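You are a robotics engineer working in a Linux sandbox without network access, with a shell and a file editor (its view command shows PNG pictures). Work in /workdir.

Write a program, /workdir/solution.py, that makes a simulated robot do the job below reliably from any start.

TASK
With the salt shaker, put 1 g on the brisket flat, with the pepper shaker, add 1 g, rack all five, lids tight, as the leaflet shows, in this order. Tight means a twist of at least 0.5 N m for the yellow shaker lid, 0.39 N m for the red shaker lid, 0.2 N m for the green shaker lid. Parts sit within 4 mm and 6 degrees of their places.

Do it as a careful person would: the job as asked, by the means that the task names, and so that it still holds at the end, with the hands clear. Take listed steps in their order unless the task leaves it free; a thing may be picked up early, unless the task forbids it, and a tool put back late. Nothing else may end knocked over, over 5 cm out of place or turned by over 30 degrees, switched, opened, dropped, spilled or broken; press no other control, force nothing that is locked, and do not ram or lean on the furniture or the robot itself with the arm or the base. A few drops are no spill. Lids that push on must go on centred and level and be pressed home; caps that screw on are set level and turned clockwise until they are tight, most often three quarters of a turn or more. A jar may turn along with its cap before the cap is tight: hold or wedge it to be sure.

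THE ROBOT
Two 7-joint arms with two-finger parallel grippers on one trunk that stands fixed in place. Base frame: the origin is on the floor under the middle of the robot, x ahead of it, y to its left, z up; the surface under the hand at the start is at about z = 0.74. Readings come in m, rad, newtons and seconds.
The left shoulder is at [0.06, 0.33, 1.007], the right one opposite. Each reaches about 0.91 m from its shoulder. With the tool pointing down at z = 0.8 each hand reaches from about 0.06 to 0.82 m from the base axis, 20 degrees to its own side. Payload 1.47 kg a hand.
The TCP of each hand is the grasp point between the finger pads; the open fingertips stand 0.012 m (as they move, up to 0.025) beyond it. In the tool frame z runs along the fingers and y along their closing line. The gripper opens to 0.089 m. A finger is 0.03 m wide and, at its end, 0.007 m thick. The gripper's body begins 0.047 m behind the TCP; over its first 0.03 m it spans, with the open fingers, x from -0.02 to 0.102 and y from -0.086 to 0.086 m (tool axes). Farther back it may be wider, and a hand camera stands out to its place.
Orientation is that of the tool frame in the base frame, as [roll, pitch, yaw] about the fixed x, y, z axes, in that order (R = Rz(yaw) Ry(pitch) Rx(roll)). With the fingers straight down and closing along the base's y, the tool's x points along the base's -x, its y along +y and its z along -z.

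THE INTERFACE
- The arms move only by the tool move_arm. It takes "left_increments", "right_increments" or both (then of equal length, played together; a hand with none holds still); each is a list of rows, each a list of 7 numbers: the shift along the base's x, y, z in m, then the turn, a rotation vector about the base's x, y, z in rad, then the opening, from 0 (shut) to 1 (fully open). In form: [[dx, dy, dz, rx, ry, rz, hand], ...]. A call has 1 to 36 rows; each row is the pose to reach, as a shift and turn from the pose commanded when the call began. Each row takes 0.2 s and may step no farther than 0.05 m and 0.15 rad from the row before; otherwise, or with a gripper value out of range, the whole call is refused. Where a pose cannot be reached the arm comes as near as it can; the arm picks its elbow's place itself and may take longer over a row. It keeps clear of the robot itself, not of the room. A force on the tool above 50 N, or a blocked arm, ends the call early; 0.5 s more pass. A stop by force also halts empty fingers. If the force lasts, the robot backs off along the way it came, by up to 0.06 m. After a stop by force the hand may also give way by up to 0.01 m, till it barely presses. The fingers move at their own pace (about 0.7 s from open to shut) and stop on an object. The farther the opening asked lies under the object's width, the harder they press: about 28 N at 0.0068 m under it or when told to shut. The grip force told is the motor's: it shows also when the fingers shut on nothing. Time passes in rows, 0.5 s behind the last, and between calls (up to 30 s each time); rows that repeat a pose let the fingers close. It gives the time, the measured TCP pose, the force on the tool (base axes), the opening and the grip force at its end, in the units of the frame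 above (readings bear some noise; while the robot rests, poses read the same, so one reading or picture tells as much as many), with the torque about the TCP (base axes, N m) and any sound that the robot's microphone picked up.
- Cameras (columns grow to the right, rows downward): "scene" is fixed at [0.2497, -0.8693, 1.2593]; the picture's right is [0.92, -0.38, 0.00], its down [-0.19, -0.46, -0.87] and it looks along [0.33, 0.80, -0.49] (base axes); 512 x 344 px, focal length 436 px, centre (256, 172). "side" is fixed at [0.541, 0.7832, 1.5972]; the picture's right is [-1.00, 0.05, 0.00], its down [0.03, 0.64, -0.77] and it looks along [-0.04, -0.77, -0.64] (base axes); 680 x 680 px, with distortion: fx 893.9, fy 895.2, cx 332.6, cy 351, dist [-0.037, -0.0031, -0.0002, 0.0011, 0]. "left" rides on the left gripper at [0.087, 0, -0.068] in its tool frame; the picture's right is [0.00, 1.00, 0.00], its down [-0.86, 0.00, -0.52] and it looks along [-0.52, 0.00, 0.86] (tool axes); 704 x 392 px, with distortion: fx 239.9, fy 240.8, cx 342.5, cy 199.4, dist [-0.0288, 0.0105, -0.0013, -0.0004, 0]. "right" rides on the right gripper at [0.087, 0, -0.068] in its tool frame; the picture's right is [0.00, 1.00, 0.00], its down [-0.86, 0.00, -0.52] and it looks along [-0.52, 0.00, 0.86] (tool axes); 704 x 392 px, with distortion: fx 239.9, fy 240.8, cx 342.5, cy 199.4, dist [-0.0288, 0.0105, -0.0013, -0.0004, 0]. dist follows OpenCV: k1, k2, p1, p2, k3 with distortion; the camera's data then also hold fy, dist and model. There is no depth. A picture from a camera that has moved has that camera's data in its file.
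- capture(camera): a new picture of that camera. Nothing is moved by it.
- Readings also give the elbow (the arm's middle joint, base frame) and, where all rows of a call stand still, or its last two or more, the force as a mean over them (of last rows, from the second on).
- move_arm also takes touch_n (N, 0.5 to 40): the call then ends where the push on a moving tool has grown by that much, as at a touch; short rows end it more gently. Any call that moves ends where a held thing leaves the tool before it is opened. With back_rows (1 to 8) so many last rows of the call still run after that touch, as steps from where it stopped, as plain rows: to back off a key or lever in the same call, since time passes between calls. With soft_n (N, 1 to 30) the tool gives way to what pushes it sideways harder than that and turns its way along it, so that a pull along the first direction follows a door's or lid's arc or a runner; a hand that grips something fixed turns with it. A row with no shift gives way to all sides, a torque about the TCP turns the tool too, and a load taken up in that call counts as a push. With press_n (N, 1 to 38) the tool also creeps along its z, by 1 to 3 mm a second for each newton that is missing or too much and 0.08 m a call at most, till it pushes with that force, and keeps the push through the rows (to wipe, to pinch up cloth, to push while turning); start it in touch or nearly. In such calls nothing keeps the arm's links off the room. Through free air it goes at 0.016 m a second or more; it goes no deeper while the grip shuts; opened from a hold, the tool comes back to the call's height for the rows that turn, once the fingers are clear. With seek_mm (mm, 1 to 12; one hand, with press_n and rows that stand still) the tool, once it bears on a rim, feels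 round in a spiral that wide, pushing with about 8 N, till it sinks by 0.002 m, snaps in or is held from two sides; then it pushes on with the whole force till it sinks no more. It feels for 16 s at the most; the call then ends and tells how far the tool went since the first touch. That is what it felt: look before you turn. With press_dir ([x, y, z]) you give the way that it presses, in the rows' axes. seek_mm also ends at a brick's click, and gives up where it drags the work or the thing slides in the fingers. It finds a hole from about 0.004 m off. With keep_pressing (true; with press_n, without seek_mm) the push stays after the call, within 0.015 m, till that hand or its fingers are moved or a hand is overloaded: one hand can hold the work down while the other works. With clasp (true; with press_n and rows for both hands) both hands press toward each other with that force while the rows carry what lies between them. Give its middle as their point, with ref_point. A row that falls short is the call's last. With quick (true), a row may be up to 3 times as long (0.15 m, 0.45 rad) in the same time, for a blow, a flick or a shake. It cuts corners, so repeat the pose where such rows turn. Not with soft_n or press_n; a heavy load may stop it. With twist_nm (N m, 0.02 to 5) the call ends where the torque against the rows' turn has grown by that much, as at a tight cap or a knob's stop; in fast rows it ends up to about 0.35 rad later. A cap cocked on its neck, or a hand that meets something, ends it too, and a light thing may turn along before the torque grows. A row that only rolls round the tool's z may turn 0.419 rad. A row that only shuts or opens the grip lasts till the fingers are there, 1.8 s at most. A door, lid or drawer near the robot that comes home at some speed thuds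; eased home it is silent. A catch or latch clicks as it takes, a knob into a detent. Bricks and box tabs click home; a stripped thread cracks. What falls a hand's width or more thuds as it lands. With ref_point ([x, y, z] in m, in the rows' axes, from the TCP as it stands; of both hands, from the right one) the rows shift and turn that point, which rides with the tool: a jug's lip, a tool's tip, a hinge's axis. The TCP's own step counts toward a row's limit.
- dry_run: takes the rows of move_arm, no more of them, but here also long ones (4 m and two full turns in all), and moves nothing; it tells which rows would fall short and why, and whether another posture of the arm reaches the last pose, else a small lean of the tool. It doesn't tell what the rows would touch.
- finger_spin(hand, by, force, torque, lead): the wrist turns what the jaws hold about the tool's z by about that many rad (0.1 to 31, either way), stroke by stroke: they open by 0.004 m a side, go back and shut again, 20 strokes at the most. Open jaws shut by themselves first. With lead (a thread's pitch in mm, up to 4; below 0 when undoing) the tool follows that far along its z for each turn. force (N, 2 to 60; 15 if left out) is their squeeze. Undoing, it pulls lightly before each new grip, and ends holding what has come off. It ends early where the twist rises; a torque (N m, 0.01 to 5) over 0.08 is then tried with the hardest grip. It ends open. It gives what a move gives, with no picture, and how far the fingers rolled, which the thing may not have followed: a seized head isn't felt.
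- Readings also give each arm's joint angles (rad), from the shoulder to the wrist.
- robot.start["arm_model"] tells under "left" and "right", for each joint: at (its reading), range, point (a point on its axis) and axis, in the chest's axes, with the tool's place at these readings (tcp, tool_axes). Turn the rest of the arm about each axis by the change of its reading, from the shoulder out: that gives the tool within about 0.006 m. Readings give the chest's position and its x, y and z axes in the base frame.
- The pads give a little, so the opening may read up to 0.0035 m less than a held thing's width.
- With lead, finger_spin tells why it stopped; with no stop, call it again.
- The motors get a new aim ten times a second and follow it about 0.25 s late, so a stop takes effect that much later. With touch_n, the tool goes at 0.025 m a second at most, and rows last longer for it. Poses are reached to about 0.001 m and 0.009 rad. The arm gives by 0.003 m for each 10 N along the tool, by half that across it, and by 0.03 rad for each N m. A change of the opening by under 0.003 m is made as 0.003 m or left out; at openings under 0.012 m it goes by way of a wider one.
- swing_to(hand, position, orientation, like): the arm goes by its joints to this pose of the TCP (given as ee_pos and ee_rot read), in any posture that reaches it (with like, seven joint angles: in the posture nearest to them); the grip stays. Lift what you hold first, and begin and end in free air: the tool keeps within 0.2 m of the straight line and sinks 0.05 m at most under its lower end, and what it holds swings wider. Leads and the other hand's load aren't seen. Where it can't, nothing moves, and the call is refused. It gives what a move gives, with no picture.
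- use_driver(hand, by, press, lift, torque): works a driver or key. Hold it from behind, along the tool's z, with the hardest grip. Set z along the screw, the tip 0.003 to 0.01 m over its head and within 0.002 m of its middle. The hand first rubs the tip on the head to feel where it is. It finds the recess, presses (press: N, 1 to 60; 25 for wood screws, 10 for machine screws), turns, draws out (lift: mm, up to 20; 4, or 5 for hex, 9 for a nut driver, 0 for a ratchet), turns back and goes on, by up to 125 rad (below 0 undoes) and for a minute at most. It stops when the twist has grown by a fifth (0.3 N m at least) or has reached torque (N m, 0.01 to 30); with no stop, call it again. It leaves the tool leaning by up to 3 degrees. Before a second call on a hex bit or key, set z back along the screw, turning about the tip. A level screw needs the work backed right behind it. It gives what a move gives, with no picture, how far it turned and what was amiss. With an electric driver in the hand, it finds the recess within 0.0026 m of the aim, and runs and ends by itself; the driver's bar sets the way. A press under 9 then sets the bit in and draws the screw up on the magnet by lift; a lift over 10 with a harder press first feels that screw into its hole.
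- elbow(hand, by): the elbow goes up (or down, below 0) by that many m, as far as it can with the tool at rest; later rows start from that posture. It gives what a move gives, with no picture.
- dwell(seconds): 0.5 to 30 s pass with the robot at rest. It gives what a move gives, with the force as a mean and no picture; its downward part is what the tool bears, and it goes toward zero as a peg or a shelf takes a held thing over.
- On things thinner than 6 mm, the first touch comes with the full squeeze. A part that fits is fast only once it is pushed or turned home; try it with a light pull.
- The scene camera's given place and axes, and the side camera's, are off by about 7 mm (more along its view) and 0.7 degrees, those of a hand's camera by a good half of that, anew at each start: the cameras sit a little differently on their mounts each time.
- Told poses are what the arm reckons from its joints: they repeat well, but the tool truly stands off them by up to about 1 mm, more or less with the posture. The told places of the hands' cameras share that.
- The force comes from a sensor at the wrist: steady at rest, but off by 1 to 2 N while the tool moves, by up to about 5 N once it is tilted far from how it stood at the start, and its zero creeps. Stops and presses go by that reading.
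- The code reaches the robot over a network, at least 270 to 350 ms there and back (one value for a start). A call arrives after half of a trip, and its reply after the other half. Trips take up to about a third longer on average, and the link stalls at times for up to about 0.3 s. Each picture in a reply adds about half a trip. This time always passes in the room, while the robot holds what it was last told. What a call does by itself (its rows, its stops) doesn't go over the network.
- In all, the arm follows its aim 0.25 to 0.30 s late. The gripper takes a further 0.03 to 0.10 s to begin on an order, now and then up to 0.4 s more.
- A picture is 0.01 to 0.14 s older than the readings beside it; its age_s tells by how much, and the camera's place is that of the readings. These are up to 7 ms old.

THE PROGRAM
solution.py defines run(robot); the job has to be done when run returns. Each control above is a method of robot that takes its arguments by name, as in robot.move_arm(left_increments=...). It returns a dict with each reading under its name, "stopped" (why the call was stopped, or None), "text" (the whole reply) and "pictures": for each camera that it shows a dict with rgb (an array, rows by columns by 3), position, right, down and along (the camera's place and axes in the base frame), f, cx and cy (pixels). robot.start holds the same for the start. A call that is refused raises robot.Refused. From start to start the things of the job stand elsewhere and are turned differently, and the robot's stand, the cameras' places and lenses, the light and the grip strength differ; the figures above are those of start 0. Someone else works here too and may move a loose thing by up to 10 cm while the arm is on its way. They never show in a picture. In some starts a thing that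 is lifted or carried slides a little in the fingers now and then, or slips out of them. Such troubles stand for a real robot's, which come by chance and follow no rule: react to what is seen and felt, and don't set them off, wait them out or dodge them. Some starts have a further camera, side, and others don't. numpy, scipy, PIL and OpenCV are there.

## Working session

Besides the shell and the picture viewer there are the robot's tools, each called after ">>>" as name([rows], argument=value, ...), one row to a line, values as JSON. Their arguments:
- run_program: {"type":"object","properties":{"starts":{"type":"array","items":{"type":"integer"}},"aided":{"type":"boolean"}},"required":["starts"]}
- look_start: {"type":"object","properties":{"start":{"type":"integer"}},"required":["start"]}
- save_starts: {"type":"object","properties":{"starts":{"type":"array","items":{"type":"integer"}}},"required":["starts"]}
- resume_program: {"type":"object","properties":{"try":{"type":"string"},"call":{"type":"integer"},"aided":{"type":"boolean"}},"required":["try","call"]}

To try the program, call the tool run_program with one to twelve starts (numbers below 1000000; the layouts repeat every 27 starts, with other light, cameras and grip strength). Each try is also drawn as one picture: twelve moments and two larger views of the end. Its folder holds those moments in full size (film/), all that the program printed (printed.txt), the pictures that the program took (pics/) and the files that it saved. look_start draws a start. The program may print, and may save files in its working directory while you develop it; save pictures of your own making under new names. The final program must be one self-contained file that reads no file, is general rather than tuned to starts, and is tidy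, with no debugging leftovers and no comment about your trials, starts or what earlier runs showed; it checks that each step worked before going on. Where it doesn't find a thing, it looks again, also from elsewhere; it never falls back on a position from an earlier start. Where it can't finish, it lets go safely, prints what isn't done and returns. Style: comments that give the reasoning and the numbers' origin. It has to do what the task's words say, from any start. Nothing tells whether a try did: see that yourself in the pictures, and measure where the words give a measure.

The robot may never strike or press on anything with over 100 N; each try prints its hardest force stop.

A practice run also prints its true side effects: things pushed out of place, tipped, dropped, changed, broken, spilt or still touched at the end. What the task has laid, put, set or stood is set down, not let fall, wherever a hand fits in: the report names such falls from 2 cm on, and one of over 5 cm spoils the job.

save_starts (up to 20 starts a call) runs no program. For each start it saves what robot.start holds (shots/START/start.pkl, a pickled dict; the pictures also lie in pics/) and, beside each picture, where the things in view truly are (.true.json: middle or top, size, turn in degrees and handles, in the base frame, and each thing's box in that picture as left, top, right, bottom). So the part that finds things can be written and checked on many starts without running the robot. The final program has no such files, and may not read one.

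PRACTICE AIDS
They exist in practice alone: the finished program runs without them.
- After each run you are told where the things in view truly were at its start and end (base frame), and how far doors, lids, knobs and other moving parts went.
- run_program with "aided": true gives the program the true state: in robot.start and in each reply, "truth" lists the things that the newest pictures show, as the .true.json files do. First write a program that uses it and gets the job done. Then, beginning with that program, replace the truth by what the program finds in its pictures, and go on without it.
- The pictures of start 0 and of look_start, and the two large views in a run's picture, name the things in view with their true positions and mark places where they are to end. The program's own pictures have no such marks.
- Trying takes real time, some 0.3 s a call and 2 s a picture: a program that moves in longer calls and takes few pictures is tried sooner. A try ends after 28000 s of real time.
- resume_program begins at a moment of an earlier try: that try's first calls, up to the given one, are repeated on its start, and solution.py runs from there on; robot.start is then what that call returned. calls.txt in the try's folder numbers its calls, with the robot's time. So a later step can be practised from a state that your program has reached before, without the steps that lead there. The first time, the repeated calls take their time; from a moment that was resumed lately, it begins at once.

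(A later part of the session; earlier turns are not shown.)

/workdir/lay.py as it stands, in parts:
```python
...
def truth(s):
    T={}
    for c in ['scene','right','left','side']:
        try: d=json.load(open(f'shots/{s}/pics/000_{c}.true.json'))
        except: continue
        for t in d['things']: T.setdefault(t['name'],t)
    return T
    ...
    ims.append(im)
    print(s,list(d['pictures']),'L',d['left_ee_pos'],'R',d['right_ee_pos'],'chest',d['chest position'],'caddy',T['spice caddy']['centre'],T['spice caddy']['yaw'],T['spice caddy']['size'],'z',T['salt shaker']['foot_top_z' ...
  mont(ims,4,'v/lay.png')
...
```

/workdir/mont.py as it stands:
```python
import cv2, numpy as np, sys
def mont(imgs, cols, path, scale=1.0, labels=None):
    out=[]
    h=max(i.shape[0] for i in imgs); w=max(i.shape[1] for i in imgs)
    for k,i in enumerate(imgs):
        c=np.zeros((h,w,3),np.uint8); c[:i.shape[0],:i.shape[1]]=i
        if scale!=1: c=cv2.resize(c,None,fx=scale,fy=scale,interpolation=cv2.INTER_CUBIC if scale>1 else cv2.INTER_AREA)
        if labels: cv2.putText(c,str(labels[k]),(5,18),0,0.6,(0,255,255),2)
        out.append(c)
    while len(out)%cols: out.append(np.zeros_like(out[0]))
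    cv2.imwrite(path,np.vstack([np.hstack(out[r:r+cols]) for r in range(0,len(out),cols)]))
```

View /workdir/v/a.png

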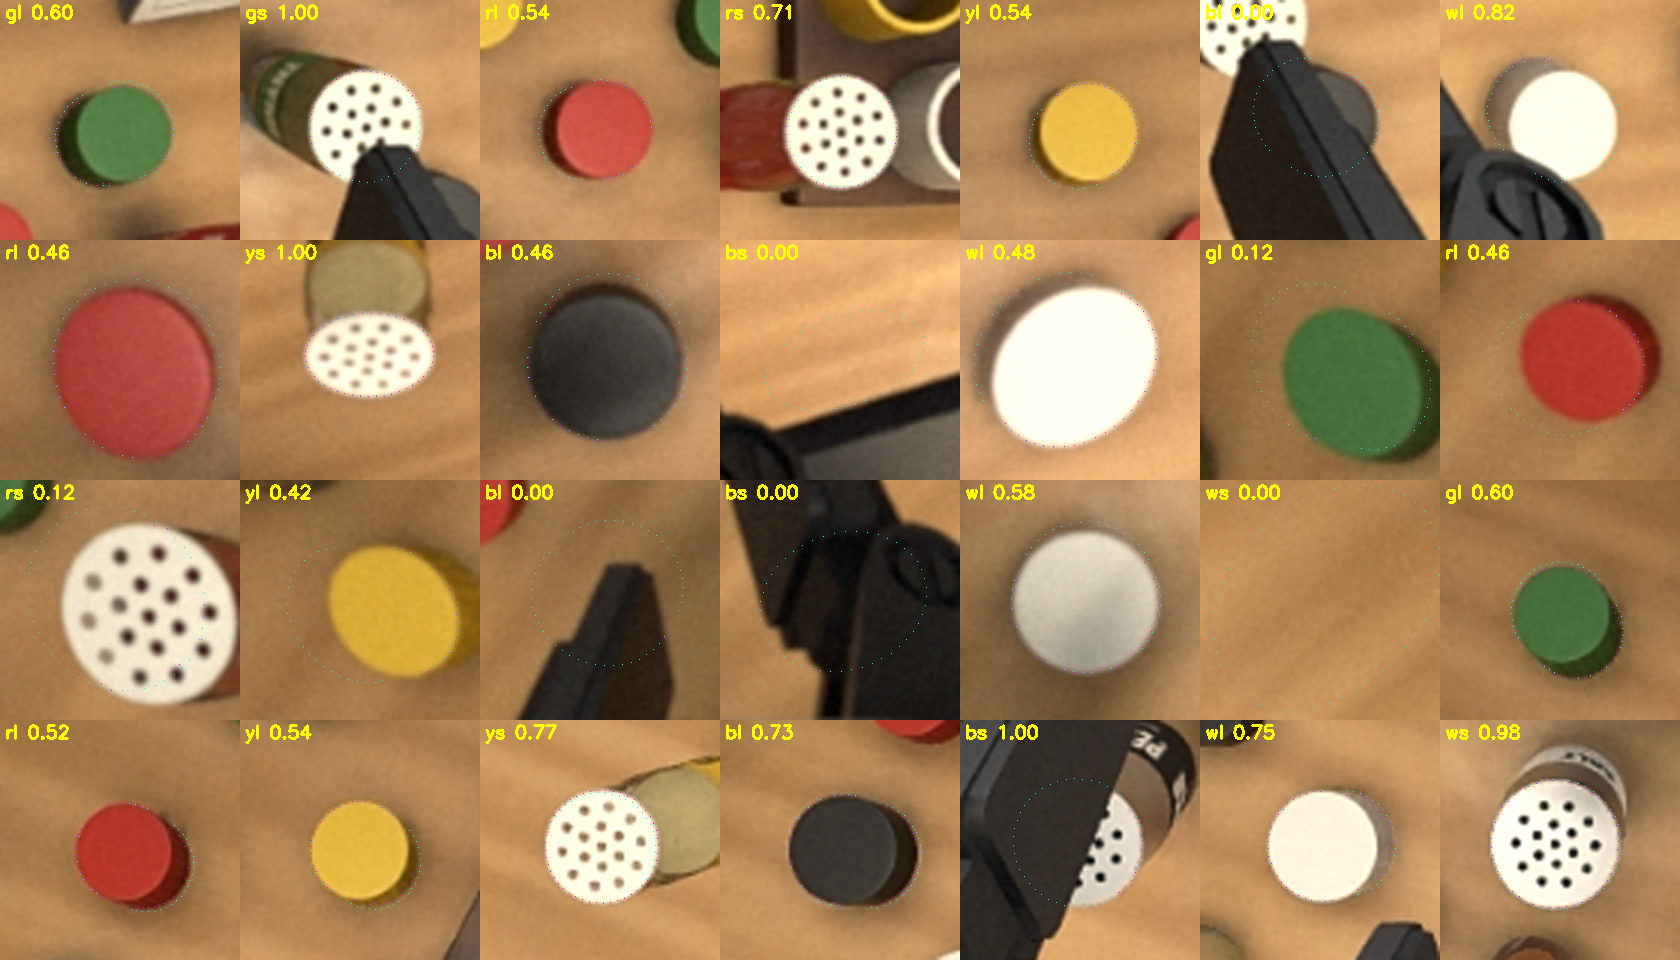

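```bash
cd /workdir; cat > src/p0_head.py <<'EOF'
"""Season the brisket with salt and pepper, then rack and cap the five shakers.

The leaflet's order is kept: three jars into the rings of their colours, their
lids screwed on, two tins into their rings, their lids pressed on.  Everything
is found with the hand cameras.  Lengths are in m and in the base frame unless
said otherwise; a pose is a pair (TCP position, matrix of the tool's axes).
"""
from dataclasses import dataclass
from itertools import combinations, product

import cv2
import numpy as np
from scipy import ndimage
from scipy.optimize import least_squares, linear_sum_assignment
from scipy.spatial.transform import Rotation

HANDS = ("left", "right")
UP = np.array([0.0, 0.0, 1.0])
LEVEL = np.array([1.0, 1.0, 0.0])
DEG = np.pi / 180
BENCH = 0.74

# Things go by their colour.  The sizes below are measured on the things themselves.
JARS = ("green", "red", "yellow")
TINS = ("black", "white")
COLOURS = JARS + TINS
SPICE = {"green": "thyme", "red": "paprika", "yellow": "garlic", "black": "pepper", "white": "salt"}
MEAT_TOP = BENCH + 0.04
CADDY_FLOOR = BENCH + 0.012
CADDY_HALF = np.array([0.112, 0.075])
RING_TOP = BENCH + 0.034
RING_WALL = 0.004
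RING_PLACES = {"yellow": (-0.074, 0.0355), "red": (0.0, 0.0355), "green": (0.074, 0.0355),
               "white": (-0.041, -0.0355), "black": (0.041, -0.0355)}
# Height, radius of the body, radius of the top face: (for a jar, for a tin).
SIZES = {"shaker": ((0.100, 0.023, 0.0205), (0.095, 0.026, 0.0245)),
         "lid": ((0.017, 0.024, 0.024), (0.017, 0.027, 0.027)),
         "ring": ((0.022, 0.028, 0.028), (0.022, 0.031, 0.031))}
# How far a lid that is home stands above its shaker's sieve.
LID_CROWN = 0.0035


@dataclass(eq=False)
class Thing:
    """A shaker, a lid or one of the caddy's rings: an upright cylinder, known by the middle of its top."""
    kind: str
    colour: str
    top: np.ndarray = None
    placed: bool = False  # a shaker in its ring, a lid on its shaker
    lost: bool = False

    def __post_init__(self):
        self.height, self.radius, self.face_radius = SIZES[self.kind][self.colour in TINS]
        self.name = f"{SPICE[self.colour] if self.kind == 'shaker' else self.colour} {self.kind}"


class Trouble(Exception):
    """A step did not work; the message says what was seen or felt."""


def turn(rotvec):
    return Rotation.from_rotvec(rotvec).as_matrix()


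def rotvec_of(matrix):
    return Rotation.from_matrix(matrix).as_rotvec()


def length(v):
    return np.linalg.norm(v, axis=-1)


def unit(v):
    return v / np.maximum(length(v)[..., None], 1e-12)


def heading(azimuth):
    return np.array([np.cos(azimuth), np.sin(azimuth), 0.0])


def azimuth_of(v):
    return np.arctan2(v[..., 1], v[..., 0])


def wrap(angle):
    return (angle + np.pi) % (2 * np.pi) - np.pi


def at_height(point, z):
    return np.array([point[0], point[1], z])


def spokes(count, axis=UP):
    """Unit vectors evenly spread round an axis."""
    first = unit(np.cross([0.0, 1.0, 0.0] if abs(axis[1]) < 0.9 else UP, axis))
    angles = np.arange(count)[:, None] * 2 * np.pi / count
    return np.cos(angles) * first + np.sin(angles) * np.cross(axis, first)


def cylinder_points(top, radius, height, axis=UP):
    return np.concatenate([top - depth * axis + radius * spokes(12, axis)
                           for depth in np.linspace(0, height, 2 + int(height / 0.02))])


def box_points(low, high, step):
    """Points on the faces of a box."""
    axes = [np.linspace(a, b, int(np.ceil((b - a) / step)) + 1) for a, b in zip(low, high)]
    grid = np.stack(np.meshgrid(*axes, indexing="ij"), -1).reshape(-1, 3)
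    return grid[(np.isclose(grid, low) | np.isclose(grid, high)).any(1)]


def ring_top(caddy, colour):
    """Middle of a ring's mouth for a caddy at (x, y, yaw)."""
    along, across = RING_PLACES[colour]
    return at_height(caddy, RING_TOP) + along * heading(caddy[2]) + across * heading(caddy[2] + np.pi / 2)


# ---------------------------------------------------------------- the hand's shape

FULL_OPEN = 0.0888
PAD_HALF = 0.015
CAMERA_IN_TOOL = np.array([0.087, 0.0, -0.068])
CAMERA_AXES = np.array([[0.0, -0.8555, -0.5178], [1.0, 0.0, 0.0], [0.0, -0.5178, 0.8555]])
# Palm, body, camera and the bracket opposite, as (low corner, high corner) in the tool frame.
BODY_BOXES = [((-0.020, -0.055, -0.077), (0.065, 0.055, -0.047)),
              ((-0.038, -0.055, -0.150), (0.038, 0.055, -0.070)),
              ((0.065, -0.030, -0.090), (0.105, 0.030, -0.047)),
              ((-0.062, -0.025, -0.120), (-0.030, 0.025, -0.080))]


def fingertip(width):
    """How far the tips stand beyond the TCP: they swing on 55 mm links (12 mm open, 25 mm shut)."""
    return np.sqrt(0.055 ** 2 - (width / 2 - 0.009) ** 2) - 0.030


def finger_boxes(width):
    """Boxes round the finger on the +y side, from its tip up to its links."""
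    tip, face = fingertip(width), width / 2
    return [((-PAD_HALF, face, tip - 0.020), (PAD_HALF, face + 0.008, tip)),
            ((-PAD_HALF, face, tip - 0.036), (PAD_HALF, face + 0.013, tip - 0.020)),
            ((-PAD_HALF, face, tip - 0.048), (PAD_HALF, face + 0.024, tip - 0.036)),
            ((-PAD_HALF, face, tip - 0.060), (PAD_HALF, face + 0.034, tip - 0.048)),
            ((-PAD_HALF, 0.030, -0.100), (PAD_HALF, face + 0.042, tip - 0.060))]


EOF
cat > src/p1_vision.py <<'EOF'
# ---------------------------------------------------------------- pictures

# Each picture is balanced so that the bench takes this colour; that removes the
# camera's cast and exposure.
WOOD = np.array([175.0, 130.0, 82.0])
# Channel mixes that are high on a thing and low on wood and on the caddy.  They are
# linear, so blur does not shift their edges.
MIX = {"red": (1.0, -1.0, 0.0), "green": (-1.0, 1.0, 0.0), "yellow": (0.0, 1.0, -1.0),
       "white": (-0.65, 0.0, 1.0), "black": (-0.7, 0.0, 0.0), "light": (0.3, 0.3, 0.3)}


def shade_of(rgb):
    """Name of each balanced colour: one of COLOURS, "wood", or "" for the rest."""
    r, g, b = np.moveaxis(np.asarray(rgb, float) + 1.0, -1, 0)
    grey = (b > 0.72 * r) & (b < 1.6 * r) & (g < 1.25 * r)
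    return np.select([(g > 1.2 * r) & (g > 1.2 * b), (g < 0.55 * r) & (r > 45),
                      (b < 0.45 * g) & (g > 0.68 * r) & (r > 55), grey & (r < 95), grey, woody(r, g, b)],
                     ["green", "red", "yellow", "black", "white", "wood"], "")


def woody(r, g, b):
    return (r > 60) & (g > 0.64 * r) & (g < 0.86 * r) & (b > 0.48 * g) & (b < 0.82 * g)


class View:
    """One picture of a hand camera, with the geometry to go between pixels and space."""

    def __init__(self, picture, hand, opening, usual_gains=None):
        self.hand = hand
        self.told_place = np.array(picture["position"], float)
        self.told_axes = Rotation.from_matrix(
            np.column_stack([picture[k] for k in ("right", "down", "along")])).as_matrix()
        self.tool_axes = self.told_axes @ CAMERA_AXES.T
        self.tcp = self.told_place - self.tool_axes @ CAMERA_IN_TOOL
        self.focal = np.array([picture["f"], picture.get("fy", picture["f"])])
        self.middle = np.array([picture["cx"], picture["cy"]])
        self.dist = np.array(picture.get("dist", np.zeros(5)), float)
        self.mount(np.zeros(6))
        raw = picture["rgb"].astype(np.float32)
        self.clear = np.zeros(raw.shape[:2], np.uint8)
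        self.clear[3:-12, 3:-3] = 1  # the palm shows along the lower border
        for (low, high), side in product(finger_boxes(opening)[:4], (1, -1)):
            self.hide(self.clear, self.tcp + box_points(low, high, 1.0) * (1, side, 1) @ self.tool_axes.T, 8)
        self.gains = self._wood_gains(raw, usual_gains)
        self.rgb = raw * np.float32(self.gains)

    def mount(self, error):
        """Allow for the camera's seat on its mount: a shift and a turn in its own axes."""
        self.place = self.told_place + self.told_axes @ error[:3]
        self.axes = self.told_axes @ turn(error[3:])

    def _wood_gains(self, raw, usual):
        sample = raw[::4, ::4][self.clear[::4, ::4] > 0] + 1.0
        r, g, b = sample.T
        brown = (r > 70) & (r < 250) & (g > 0.58 * r) & (g < 0.92 * r) & (b > 0.42 * g) & (b < 0.80 * g)
        if brown.mean() < 0.12 and usual is not None:
            return usual
        return WOOD / np.median(sample[brown] if brown.any() else sample, axis=0)

    def pixels(self, points):
        local = (points - self.place) @ self.axes
        depth = np.maximum(local[..., 2], 1e-3)
        x, y = local[..., 0] / depth, local[..., 1] / depth
        k1, k2, p1, p2, k3 = self.dist
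        r2 = np.minimum(x * x + y * y, 4.0)
        radial = 1 + r2 * (k1 + r2 * (k2 + r2 * k3))
        bent = np.stack([x * radial + 2 * p1 * x * y + p2 * (r2 + 2 * x * x),
                         y * radial + p1 * (r2 + 2 * y * y) + 2 * p2 * x * y], -1)
        return np.clip(bent * self.focal + self.middle, -9999, 9999)

    def on_plane(self, pixel, z):
        """Where the ray of a pixel meets the level plane at height z."""
        matrix = np.array([[self.focal[0], 0, self.middle[0]], [0, self.focal[1], self.middle[1]], [0, 0, 1]])
        x, y = cv2.undistortPoints(np.array([[pixel]], float), matrix, self.dist)[0, 0]
        ray = self.axes @ (x, y, 1.0)
        return self.place + ray * (z - self.place[2]) / ray[2]

    def hide(self, mask, points, border):
        """Strike a convex body, and a border of so many pixels, from a mask."""
        if np.min((points - self.place) @ self.axes[:, 2]) > 0.005:
            hull = cv2.convexHull(self.pixels(points).astype(np.int32))
            cv2.fillConvexPoly(mask, hull, 0)
            cv2.polylines(mask, [hull], True, 0, 2 * border)

    def clear_of(self, things):
        mask = self.clear.copy()
        for thing in things:
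            self.hide(mask, cylinder_points(thing.top, thing.radius, thing.height), 3)
        return mask

    @staticmethod
    def sample(image, pixels):
        """Values of an image at a row or grid of pixels; 0 outside the picture."""
        grid = np.float32(pixels if pixels.ndim == 3 else pixels[None])
        values = cv2.remap(image, grid[..., 0], grid[..., 1], cv2.INTER_LINEAR)
        return values if pixels.ndim == 3 else values[0]

    def colours(self, points, mask):
        """Balanced colours at those of the points that the mask leaves in view."""
        pixels = self.pixels(points)
        return self.sample(self.rgb, pixels)[self.sample(mask, pixels) > 0]

    def edges(self, points, outward, axis, mixes, reach):
        """Look across an outline, `reach` pixels to both sides, for where its colour ends.

        Gives the edge pixels, the outline's normals, and which points had an edge.
        """
        start = self.pixels(points)
        normal = unit((self.pixels(points + 1e-3 * np.cross(axis, outward)) - start)[:, ::-1] * (1, -1))
        normal *= np.sign(np.sum(normal * (self.pixels(points + 1e-3 * outward) - start), 1))[:, None]
        steps = np.arange(-reach - 2.0, reach + 2.01, 0.25)
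        profile = np.sum(self.sample(self.rgb, start[:, None] + steps[:, None] * normal[:, None])
                         * mixes[:, None], -1)
        fall = -4 * ndimage.gaussian_filter1d(profile, 3.0, axis=1, order=1, mode="nearest")[:, 7:-7]
        steps = steps[7:-7]
        best = np.clip(np.argmax(fall * np.exp(-0.25 * (steps / reach) ** 2), 1), 1, len(steps) - 2)
        before, peak, after = (fall[np.arange(len(best)), best + k] for k in (-1, 0, 1))
        bend = np.minimum(before - 2 * peak + after, -1e-6)
        offset = steps[best] + 0.25 * np.clip(0.5 * (before - after) / bend, -2, 2)
        # 2.5 grey levels a pixel is above the wood's grain and the camera's noise.
        return start + offset[:, None] * normal, normal, (peak > 2.5) & (np.abs(offset) < reach)


def outline_of(view, thing, top, axis):
    """The edges of a thing that show cleanly: offsets from its top, their outward sense, their mixes."""
    outward = spokes(48, axis)
    offsets = thing.face_radius * outward
    mixes = np.tile(MIX["white" if thing.kind == "shaker" else thing.colour], (len(outward), 1))
    near = outward @ (view.place - top) > thing.radius
    keep = np.ones(len(outward), bool)
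    if thing.kind == "ring":
        # No wall shows outside the rim's far half, nor inside its near half.
        offsets[near] -= RING_WALL * outward[near]
        outward[near] *= -1
    elif thing.kind == "lid" and thing.colour == "black":
        offsets[near] -= thing.height * axis  # top and wall look alike, so take the foot
    elif thing.kind == "lid":
        mixes[near] = MIX["light"]  # the wall is darker than the top, once it is wide enough to show
        keep = ~near | (length(view.pixels(top + offsets - thing.height * axis) - view.pixels(top + offsets)) * np.abs(
            outward @ unit(view.place - top - axis * ((view.place - top) @ axis))) > 2.5)
    return offsets[keep], outward[keep], mixes[keep]


def fit_top(view, thing, guess, mask, axis=UP, freedom=np.eye(3)[:2], reaches=(5.0, 3.0, 2.0)):
    """Move a thing's outline onto the edges in a picture, along the rows of `freedom`.

    Gives its top, the share of the visible outline that lies on an edge, and the visible share.
    """
    top = np.array(guess, float)
    for reach in reaches:
        offsets, outward, mixes = outline_of(view, thing, top, axis)
        edge, normal, found = view.edges(top + offsets, outward, axis, mixes, reach)
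        visible = view.sample(mask, view.pixels(top + offsets)) > 0
        found &= visible
        if found.sum() < 8:
            return top, 0.0, visible.mean()

        def misfit(middle):
            return np.sum((view.pixels(middle + offsets) - edge) * normal, 1)[found]

        # Reweighted least squares in mm: stray edges lose their say as the tolerance narrows.
        error, step = misfit(top), np.zeros(len(freedom))
        slope = np.column_stack([misfit(top + 1e-3 * way) - error for way in freedom])
        for tolerance in reach / np.array([1.5, 2.5, 3.5, 4.5]):
            weight = 1 / (1 + ((error + slope @ step) / tolerance) ** 2) ** 2
            step = -np.linalg.solve(slope.T @ (slope * weight[:, None]) + 0.02 * np.eye(len(step)),
                                    slope.T @ (error * weight))
        top = top + 1e-3 * step @ freedom
    # An edge counts within a pixel or 0.6 mm, whichever is more.
    tolerance = max(1.0, 0.0006 * view.focal[0] / length(top - view.place))
    return top, np.sum(np.abs(misfit(top)) < tolerance) / visible.sum(), visible.mean()


DISC = np.concatenate([spokes(int(6 + 40 * k)) * k for k in np.linspace(0.1, 0.85, 7)])


def face_fits(view, thing, top, mask):
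    """Is there the plain coloured face of a lid, the rim of a ring, or a pale sieve with its holes?"""
    if thing.kind == "ring":
        rim = view.colours(top + (thing.radius - RING_WALL / 2) * spokes(36), mask)
        floor = view.colours(top + 0.6 * thing.radius * DISC, mask)
        if len(rim) < 12 or len(floor) < 30:
            return False
        return (np.mean(shade_of(rim) == thing.colour) > 0.5
                and np.median(rim @ MIX[thing.colour]) > np.percentile(floor @ MIX[thing.colour], 25) + 6)
    colours = view.colours(top + thing.face_radius * DISC, mask)
    if len(colours) < 60:
        return False
    bright = colours.mean(1)
    if thing.kind == "lid":
        # A sheen changes slowly across a lid; a sieve's holes make sudden dark spots.
        rough = np.percentile(np.abs(np.diff(bright)), 85) / (np.median(bright) + 60)
        return np.mean(shade_of(colours) == thing.colour) > 0.8 and rough < 0.07
    # A tin's sieve is bare metal and may mirror the dark hand.
    plate = shade_of(np.median(colours[bright >= np.median(bright)], axis=0))
    return plate in ("white", "black") and np.percentile(np.abs(np.diff(bright)), 85) > 0.09 * np.median(bright)


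class Grid:
    """A level raster over the bench."""

    def __init__(self, step):
        self.low, self.step = np.array([0.24, -0.70]), step
        axes = [np.arange(a, b, step) for a, b in zip(self.low, (1.06, 0.56))]
        self.xy = np.stack(np.meshgrid(*axes, indexing="ij"), -1)

    def at(self, z):
        return np.dstack([self.xy, np.full(self.xy.shape[:2], z)])

    def cells(self, points):
        index = np.rint((points[..., :2] - self.low) / self.step).astype(int)
        index = np.clip(index, 0, np.array(self.xy.shape[:2]) - 1)
        return index[..., 0], index[..., 1]


FINE = Grid(0.0025)


def round_spots(image, radius, count):
    """Places in a top view where a patch of high values ends in a circle of this radius."""
    gx, gy = np.gradient(cv2.GaussianBlur(image, (0, 0), 0.7))
    size = np.hypot(gx, gy) + 4.0
    half = int(radius / FINE.step) + 3
    dx, dy = np.mgrid[-half:half + 1, -half:half + 1].astype(np.float32)
    distance = np.hypot(dx, dy) + 1e-6
    band = np.exp(-0.5 * (distance - radius / FINE.step) ** 2)
    band /= band.sum() * distance
    score = -cv2.filter2D(gx / size, -1, band * dx) - cv2.filter2D(gy / size, -1, band * dy)
    peaks = np.argwhere((score == cv2.dilate(score, np.ones((9, 9), np.uint8))) & (score > 0.2))
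    return FINE.xy[tuple(peaks[np.argsort(-score[tuple(peaks.T)])[:count]].T)]


@dataclass(eq=False)
class Sighting:
    view: View
    pixel: np.ndarray
    height: float
    weight: float

    @property
    def top(self):
        return self.view.on_plane(self.pixel, self.height)


def sighting_at(view, thing, guess, mask, reaches=(5.0, 3.0, 2.0)):
    """The thing near this place, if both its outline and its face are there."""
    top, match, visible = fit_top(view, thing, guess, mask, reaches=reaches)
    if match > 0.68 and visible > 0.6 and face_fits(view, thing, top, mask):
        return Sighting(view, view.pixels(top), top[2], match * visible)
    return None


def sightings(view, wanted):
    """Search a whole picture.  `wanted` maps a key to (thing, height of its top); so does the answer."""
    top_views = {z: view.sample(view.rgb, view.pixels(FINE.at(z))) for z in {z for _, z in wanted.values()}}
    found = {}
    for key, (thing, z) in wanted.items():
        sieve = thing.kind == "shaker"
        image = top_views[z] @ np.float32(MIX["white" if sieve else thing.colour])
        guesses = [at_height(xy, z) for xy in round_spots(image, thing.face_radius, 10 if sieve else 5)]
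        seen = [sighting_at(view, thing, guess, view.clear) for guess in guesses
                if thing.kind == "ring" or face_fits(view, thing, guess, view.clear)]
        found[key] = [sighting for sighting in seen if sighting]
    return found


def label_votes(view, shaker, mask):
    """How much of each colour a shaker's label shows to this camera, by COLOURS."""
    towards = (view.place - shaker.top) * LEVEL
    if length(towards) < 0.3 * (view.place[2] - shaker.top[2]):
        return np.zeros(len(COLOURS))
    # All labels cover the band from 40 to 60 mm under the top.
    points = np.array([shaker.top + shaker.radius * way - depth * UP for way in spokes(36)
                       if way @ unit(towards) > 0.6 for depth in np.linspace(0.04, 0.06, 5)])
    shades = shade_of(view.colours(points, mask))
    return np.array([np.sum(shades == colour) for colour in COLOURS]) / len(points)


def meat_sighting(view):
    """Middle of the brisket's top, if the picture shows all of it."""
    pixels = view.pixels(FINE.at(MEAT_TOP - 0.005))
    r, g, b = np.moveaxis(cv2.GaussianBlur(view.sample(view.rgb, pixels), (0, 0), 1.5) + 1.0, -1, 0)
    shown = view.sample(view.clear, pixels) > 0
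    # Meat is redder than the caddy and the wood, and duller than red plastic or paint.
    meaty = np.uint8(shown & (r > 1.5 * g) & (r < 3.0 * g) & (b > 0.8 * g) & (r > 55))
    disc = cv2.getStructuringElement(cv2.MORPH_ELLIPSE, (13, 13))
    meaty = cv2.morphologyEx(cv2.morphologyEx(meaty, cv2.MORPH_CLOSE, disc[3:-3, 3:-3]), cv2.MORPH_OPEN, disc)
    labels, count = ndimage.label(ndimage.binary_fill_holes(meaty))
    for blob in (labels == k for k in range(1, count + 1)):
        # The flat is about 0.19 by 0.12 m with round corners.
        if 0.012 < blob.sum() * FINE.step ** 2 < 0.028:
            border = (cv2.dilate(np.uint8(blob), disc[4:-4, 4:-4]) > 0) & ~blob
            if shown[border].mean() > 0.85:
                return at_height(FINE.xy[blob].mean(0), MEAT_TOP)
    return None


EOF
cat > dev/t_vis.py <<'EOF'
import sys,json,glob,time,os
sys.path.insert(0,'/workdir'); os.chdir('/workdir')
for f in sorted(glob.glob('src/p*.py')): exec(compile(open(f).read(),f,'exec'))
from lay import truth
from mont import mont
np.set_printoptions(precision=4,suppress=True,linewidth=160)
def picture(f):
    d=json.load(open(f[:-4]+'.json')); d['rgb']=cv2.imread(f)[...,::-1].copy(); return d
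def load(f,opening=FULL_OPEN):
    v=View(picture(f),'left' if 'left' in f else 'right',opening); v.name=f; return v
def true_parts(s):
    T=truth(s%27); out={}
    t=T['spice caddy']; cad=np.array([*t['centre'][:2],np.radians(t['yaw'])])
    for c in COLOURS:
        out['lid',c]=np.array(T[c+' shaker lid']['centre'][:2]); out['shaker',c]=np.array(T[SPICE[c]+' shaker']['centre'][:2]); out['ring',c]=ring_top(cad,c)[:2]
    out['caddy']=cad; out['meat']=np.array(T['brisket flat']['centre'][:2])
    return out
if __name__=='__main__':
    W={(k,c):(Thing(k,c),RING_TOP if k=='ring' else BENCH+Thing(k,c).height) for k in SIZES for c in COLOURS if k!='shaker' or c in('green','black')}
    for s in (0,2,5,14):
        TP=true_parts(s)
        for f in sorted(glob.glob(f'runs/010_start{s}/pics/*t.png')):
            v=load(f); t0=time.time(); S=sightings(v,W); m=meat_sighting(v); dt=time.time()-t0
            out=[]
            for (kind,c),L in S.items():
              for sg in L:
                keys=[k for k in TP if k[0]==kind and (k[1]==c if kind!='shaker' else (k[1] in JARS)==(c in JARS))]
                k=min(keys,key=lambda k:length(TP[k]-sg.top[:2])); e=length(TP[k]-sg.top[:2])*1000
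                out.append(f"{k[1][0]}{kind[0].upper()}"+(f'!{e:.0f}' if e>14 else '')+(f'/{sg.weight:.1f}' if sg.weight<0.85 else ''))
            print(s,f[-13:-4],f'{dt:.1f}s',' '.join(out),'| M',None if m is None else np.round((m[:2]-TP['meat'])*1000))
EOF
python3 dev/t_vis.py
```

```text
0 /000_left 1.8s  | M None
0 000_right 1.7s rS/0.6 bS wS bS!277/0.6 rL yL bL wL rR | M [-5.  8.]
0 /004_left 1.6s gS rS/0.8 gL rL/0.8 yL bL/0.7 wL yR/0.8 wR/0.7 | M None
0 /006_left 1.6s rS/0.8 gL rL yL rR yR wR | M None
0 /008_left 1.9s yS gS rS wS bS bS!157 rL/0.8 yL bL wL/0.7 rR wR | M None
0 /011_left 1.5s gS gL/0.7 rL/0.8 yL | M None
0 /014_left 1.5s yS/0.8 gS rS/0.6 bS bS!205/0.7 gL rL yL wL | M None
0 018_right 1.6s rS/0.7 gL yL wL/0.8 gR rR wR | M None
0 020_right 1.7s rS gS bS/0.6 gL rL yL bL/0.8 bL!272 gR rR wR | M None
0 022_right 1.8s yS gS rS rL bL wL gR rR wR | M None
0 025_right 1.7s rS/0.6 yS/0.6 wS/0.8 bS/0.8 bS!127/0.7 gL yL wL rR/0.7 yR | M None
0 028_right 1.6s wS bS/0.8 bS!140 rR | M None
2 /000_left 1.8s gS/0.8 yS rS bS wS gL rL rL!266/0.7 yL bL wL wR/0.6 | M None
2 000_right 1.8s wS bS rL wL rR bR/0.8 | M [-10.   2.]
2 /004_left 1.6s yS bS gL rL yL bL wL rR wR | M None
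2 /006_left 1.7s rS yS wS!194 gL rL yL wL/0.7 gR rR wR | M None
2 /009_left 1.9s yS gS/0.8 rS gL rL yL bL wL gR/0.6 rR wR | M [-1. 22.]
2 /011_left 1.6s rS gL rL yL bL wL/0.6 | M None
2 /014_left 2.0s yS wS wS!186 gL rL yL wL | M [ 5. 21.]
2 017_right 1.6s wS bS gL rL yL gR rR yR | M [ 9. -4.]
2 020_right 1.6s yS/0.4 wS/0.8 gL rL yL bL gR rR | M None
2 022_right 1.6s bS gL rL bL wL gR rR | M None
2 025_right 1.9s wS wS!153 gL yL wL/0.7 rR yR | M None
2 028_right 1.9s wS wS!143 gL/0.6 gR rR | M None
5 /000_left 1.7s rS/0.7 bS wS gL rL yL wL | M None
5 000_right 1.7s yS rS/0.8 gS/0.8 bS wS wL/0.8 rR | M None
5 /004_left 1.8s yS!16/0.8 bS gL/0.7 rL yL bL wL rR | M None
5 /006_left 1.8s bS/0.8 wS gL rL yL wL!97/0.8 rR | M None
5 /009_left 1.8s wS bS/0.6 gL rL yL bL wL rR | M None
5 /011_left 1.8s gL rL yL bL wL | M None
5 /014_left 1.9s rS yS/0.6 bS wS wS!149/0.6 gL rL yL bL wL | M None
5 018_right 1.9s rS/0.8 bS wS/0.8 gL yL wL gR rR wR | M [25. -4.]
5 020_right 1.8s yS/0.8 gS/0.8 rS/0.6 wS gL rL yL bL wL gR rR wR | M None
5 022_right 1.8s yS rS bS wS rL/0.7 yL bL/0.7 wL gR rR wR | M [-4. 11.]
5 025_right 1.9s yS/0.7 rS/0.8 bS wS bS!165/0.4 wS!93 gL yL bL/0.8 wL rR | M None
5 028_right 1.8s rS rS!218/0.8 rR wR | M [-1.  1.]
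14 /000_left 1.6s bS wS!200 gL rL yL bL wL rR yR wR | M None
14 000_right 1.7s yS wS bS/0.8 rL wL rR bR/0.8 wR | M None
14 /004_left 1.8s gL rL yL wL rR | M None
14 /006_left 1.6s gL wL!108/0.5 gR rR yR wR | M None
14 /009_left 1.7s wS bS/0.7 gL rL yL bL/0.7 wL rR | M None
14 /011_left 1.7s gL rL yL bL wL | M None
14 /014_left 1.9s wS wS!254/0.7 gL rL yL wL rR yR | M None
14 017_right 1.9s gL wL gR rR wR | M [27. -1.]
14 020_right 1.9s rS gL rL yL bL wL/0.8 wR | M None
14 023_right 2.0s rS yS/0.8 bS/0.7 wS/0.7 wS!210 gL/0.7 rL bL wL rR wR | M None
14 025_right 1.9s yS bS wS!226/0.8 gL wL gR rR | M None
14 028_right 2.1s rR wR | M None
```

```bash
cd /workdir; ls; ls src dev runs | head -100; cat src/p0_head.py
```

```text
__pycache__
dev
lay.py
mont.py
pics
runs
shots
solution.py
src
start0
v
vv.py
dev:
base.py
e1.py
e2.py
e3.py
e4.py
e5.py
e6.py
e7.py
g1.py
k1.py
lib5.py
t_ov.py
t_vis.py
vis0.py

runs:
003_start1
004_start0
005_start0
006_start0
007_start0
008_start0
009_start0
010_start0
010_start14
010_start2
010_start5
011_start14
012_start14
013_start14
015_start0
015_start122
015_start14
015_start16
015_start41
015_start68
015_start95
016_start14
017_start14
018_start14
019_start14

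src:
p0_head.py
p1_vision.py
"""Season the brisket with salt and pepper, then rack and cap the five shakers.

The leaflet's order is kept: three jars into the rings of their colours, their
lids screwed on, two tins into their rings, their lids pressed on.  Everything
is found with the hand cameras.  Lengths are in m and in the base frame unless
said otherwise; a pose is a pair (TCP position, matrix of the tool's axes).
"""
from dataclasses import dataclass
from itertools import combinations, product

import cv2
import numpy as np
from scipy import ndimage
from scipy.optimize import least_squares, linear_sum_assignment
from scipy.spatial.transform import Rotation

HANDS = ("left", "right")
UP = np.array([0.0, 0.0, 1.0])
LEVEL = np.array([1.0, 1.0, 0.0])
DEG = np.pi / 180
BENCH = 0.74

# Things go by their colour.  The sizes below are measured on the things themselves.
JARS = ("green", "red", "yellow")
TINS = ("black", "white")
COLOURS = JARS + TINS
SPICE = {"green": "thyme", "red": "paprika", "yellow": "garlic", "black": "pepper", "white": "salt"}
MEAT_TOP = BENCH + 0.04
CADDY_FLOOR = BENCH + 0.012
CADDY_HALF = np.array([0.112, 0.075])
RING_TOP = BENCH + 0.034
RING_WALL = 0.004
RING_PLACES = {"yellow": (-0.074, 0.0355), "red": (0.0, 0.0355), "green": (0.074, 0.0355),
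               "white": (-0.041, -0.0355), "black": (0.041, -0.0355)}
# Height, radius of the body, radius of the top face: (for a jar, for a tin).
SIZES = {"shaker": ((0.100, 0.023, 0.0205), (0.095, 0.026, 0.0245)),
         "lid": ((0.017, 0.024, 0.024), (0.017, 0.027, 0.027)),
         "ring": ((0.022, 0.028, 0.028), (0.022, 0.031, 0.031))}
# How far a lid that is home stands above its shaker's sieve.
LID_CROWN = 0.0035


@dataclass(eq=False)
class Thing:
    """A shaker, a lid or one of the caddy's rings: an upright cylinder, known by the middle of its top."""
    kind: str
    colour: str
    top: np.ndarray = None
    placed: bool = False  # a shaker in its ring, a lid on its shaker
    lost: bool = False

    def __post_init__(self):
        self.height, self.radius, self.face_radius = SIZES[self.kind][self.colour in TINS]
        self.name = f"{SPICE[self.colour] if self.kind == 'shaker' else self.colour} {self.kind}"


class Trouble(Exception):
    """A step did not work; the message says what was seen or felt."""


def turn(rotvec):
    return Rotation.from_rotvec(rotvec).as_matrix()


def rotvec_of(matrix):
    return Rotation.from_matrix(matrix).as_rotvec()


def length(v):
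    return np.linalg.norm(v, axis=-1)


def unit(v):
    return v / np.maximum(length(v)[..., None], 1e-12)


def heading(azimuth):
    return np.array([np.cos(azimuth), np.sin(azimuth), 0.0])


def azimuth_of(v):
    return np.arctan2(v[..., 1], v[..., 0])


def wrap(angle):
    return (angle + np.pi) % (2 * np.pi) - np.pi


def at_height(point, z):
    return np.array([point[0], point[1], z])


def spokes(count, axis=UP):
    """Unit vectors evenly spread round an axis."""
    first = unit(np.cross([0.0, 1.0, 0.0] if abs(axis[1]) < 0.9 else UP, axis))
    angles = np.arange(count)[:, None] * 2 * np.pi / count
    return np.cos(angles) * first + np.sin(angles) * np.cross(axis, first)


def cylinder_points(top, radius, height, axis=UP):
    return np.concatenate([top - depth * axis + radius * spokes(12, axis)
                           for depth in np.linspace(0, height, 2 + int(height / 0.02))])


def box_points(low, high, step):
    """Points on the faces of a box."""
    axes = [np.linspace(a, b, int(np.ceil((b - a) / step)) + 1) for a, b in zip(low, high)]
    grid = np.stack(np.meshgrid(*axes, indexing="ij"), -1).reshape(-1, 3)
    return grid[(np.isclose(grid, low) | np.isclose(grid, high)).any(1)]


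def ring_top(caddy, colour):
    """Middle of a ring's mouth for a caddy at (x, y, yaw)."""
    along, across = RING_PLACES[colour]
    return at_height(caddy, RING_TOP) + along * heading(caddy[2]) + across * heading(caddy[2] + np.pi / 2)


# ---------------------------------------------------------------- the hand's shape

FULL_OPEN = 0.0888
PAD_HALF = 0.015
CAMERA_IN_TOOL = np.array([0.087, 0.0, -0.068])
CAMERA_AXES = np.array([[0.0, -0.8555, -0.5178], [1.0, 0.0, 0.0], [0.0, -0.5178, 0.8555]])
# Palm, body, camera and the bracket opposite, as (low corner, high corner) in the tool frame.
BODY_BOXES = [((-0.020, -0.055, -0.077), (0.065, 0.055, -0.047)),
              ((-0.038, -0.055, -0.150), (0.038, 0.055, -0.070)),
              ((0.065, -0.030, -0.090), (0.105, 0.030, -0.047)),
              ((-0.062, -0.025, -0.120), (-0.030, 0.025, -0.080))]


def fingertip(width):
    """How far the tips stand beyond the TCP: they swing on 55 mm links (12 mm open, 25 mm shut)."""
    return np.sqrt(0.055 ** 2 - (width / 2 - 0.009) ** 2) - 0.030


def finger_boxes(width):
    """Boxes round the finger on the +y side, from its tip up to its links."""
    tip, face = fingertip(width), width / 2
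    return [((-PAD_HALF, face, tip - 0.020), (PAD_HALF, face + 0.008, tip)),
            ((-PAD_HALF, face, tip - 0.036), (PAD_HALF, face + 0.013, tip - 0.020)),
            ((-PAD_HALF, face, tip - 0.048), (PAD_HALF, face + 0.024, tip - 0.036)),
            ((-PAD_HALF, face, tip - 0.060), (PAD_HALF, face + 0.034, tip - 0.048)),
            ((-PAD_HALF, 0.030, -0.100), (PAD_HALF, face + 0.042, tip - 0.060))]
```

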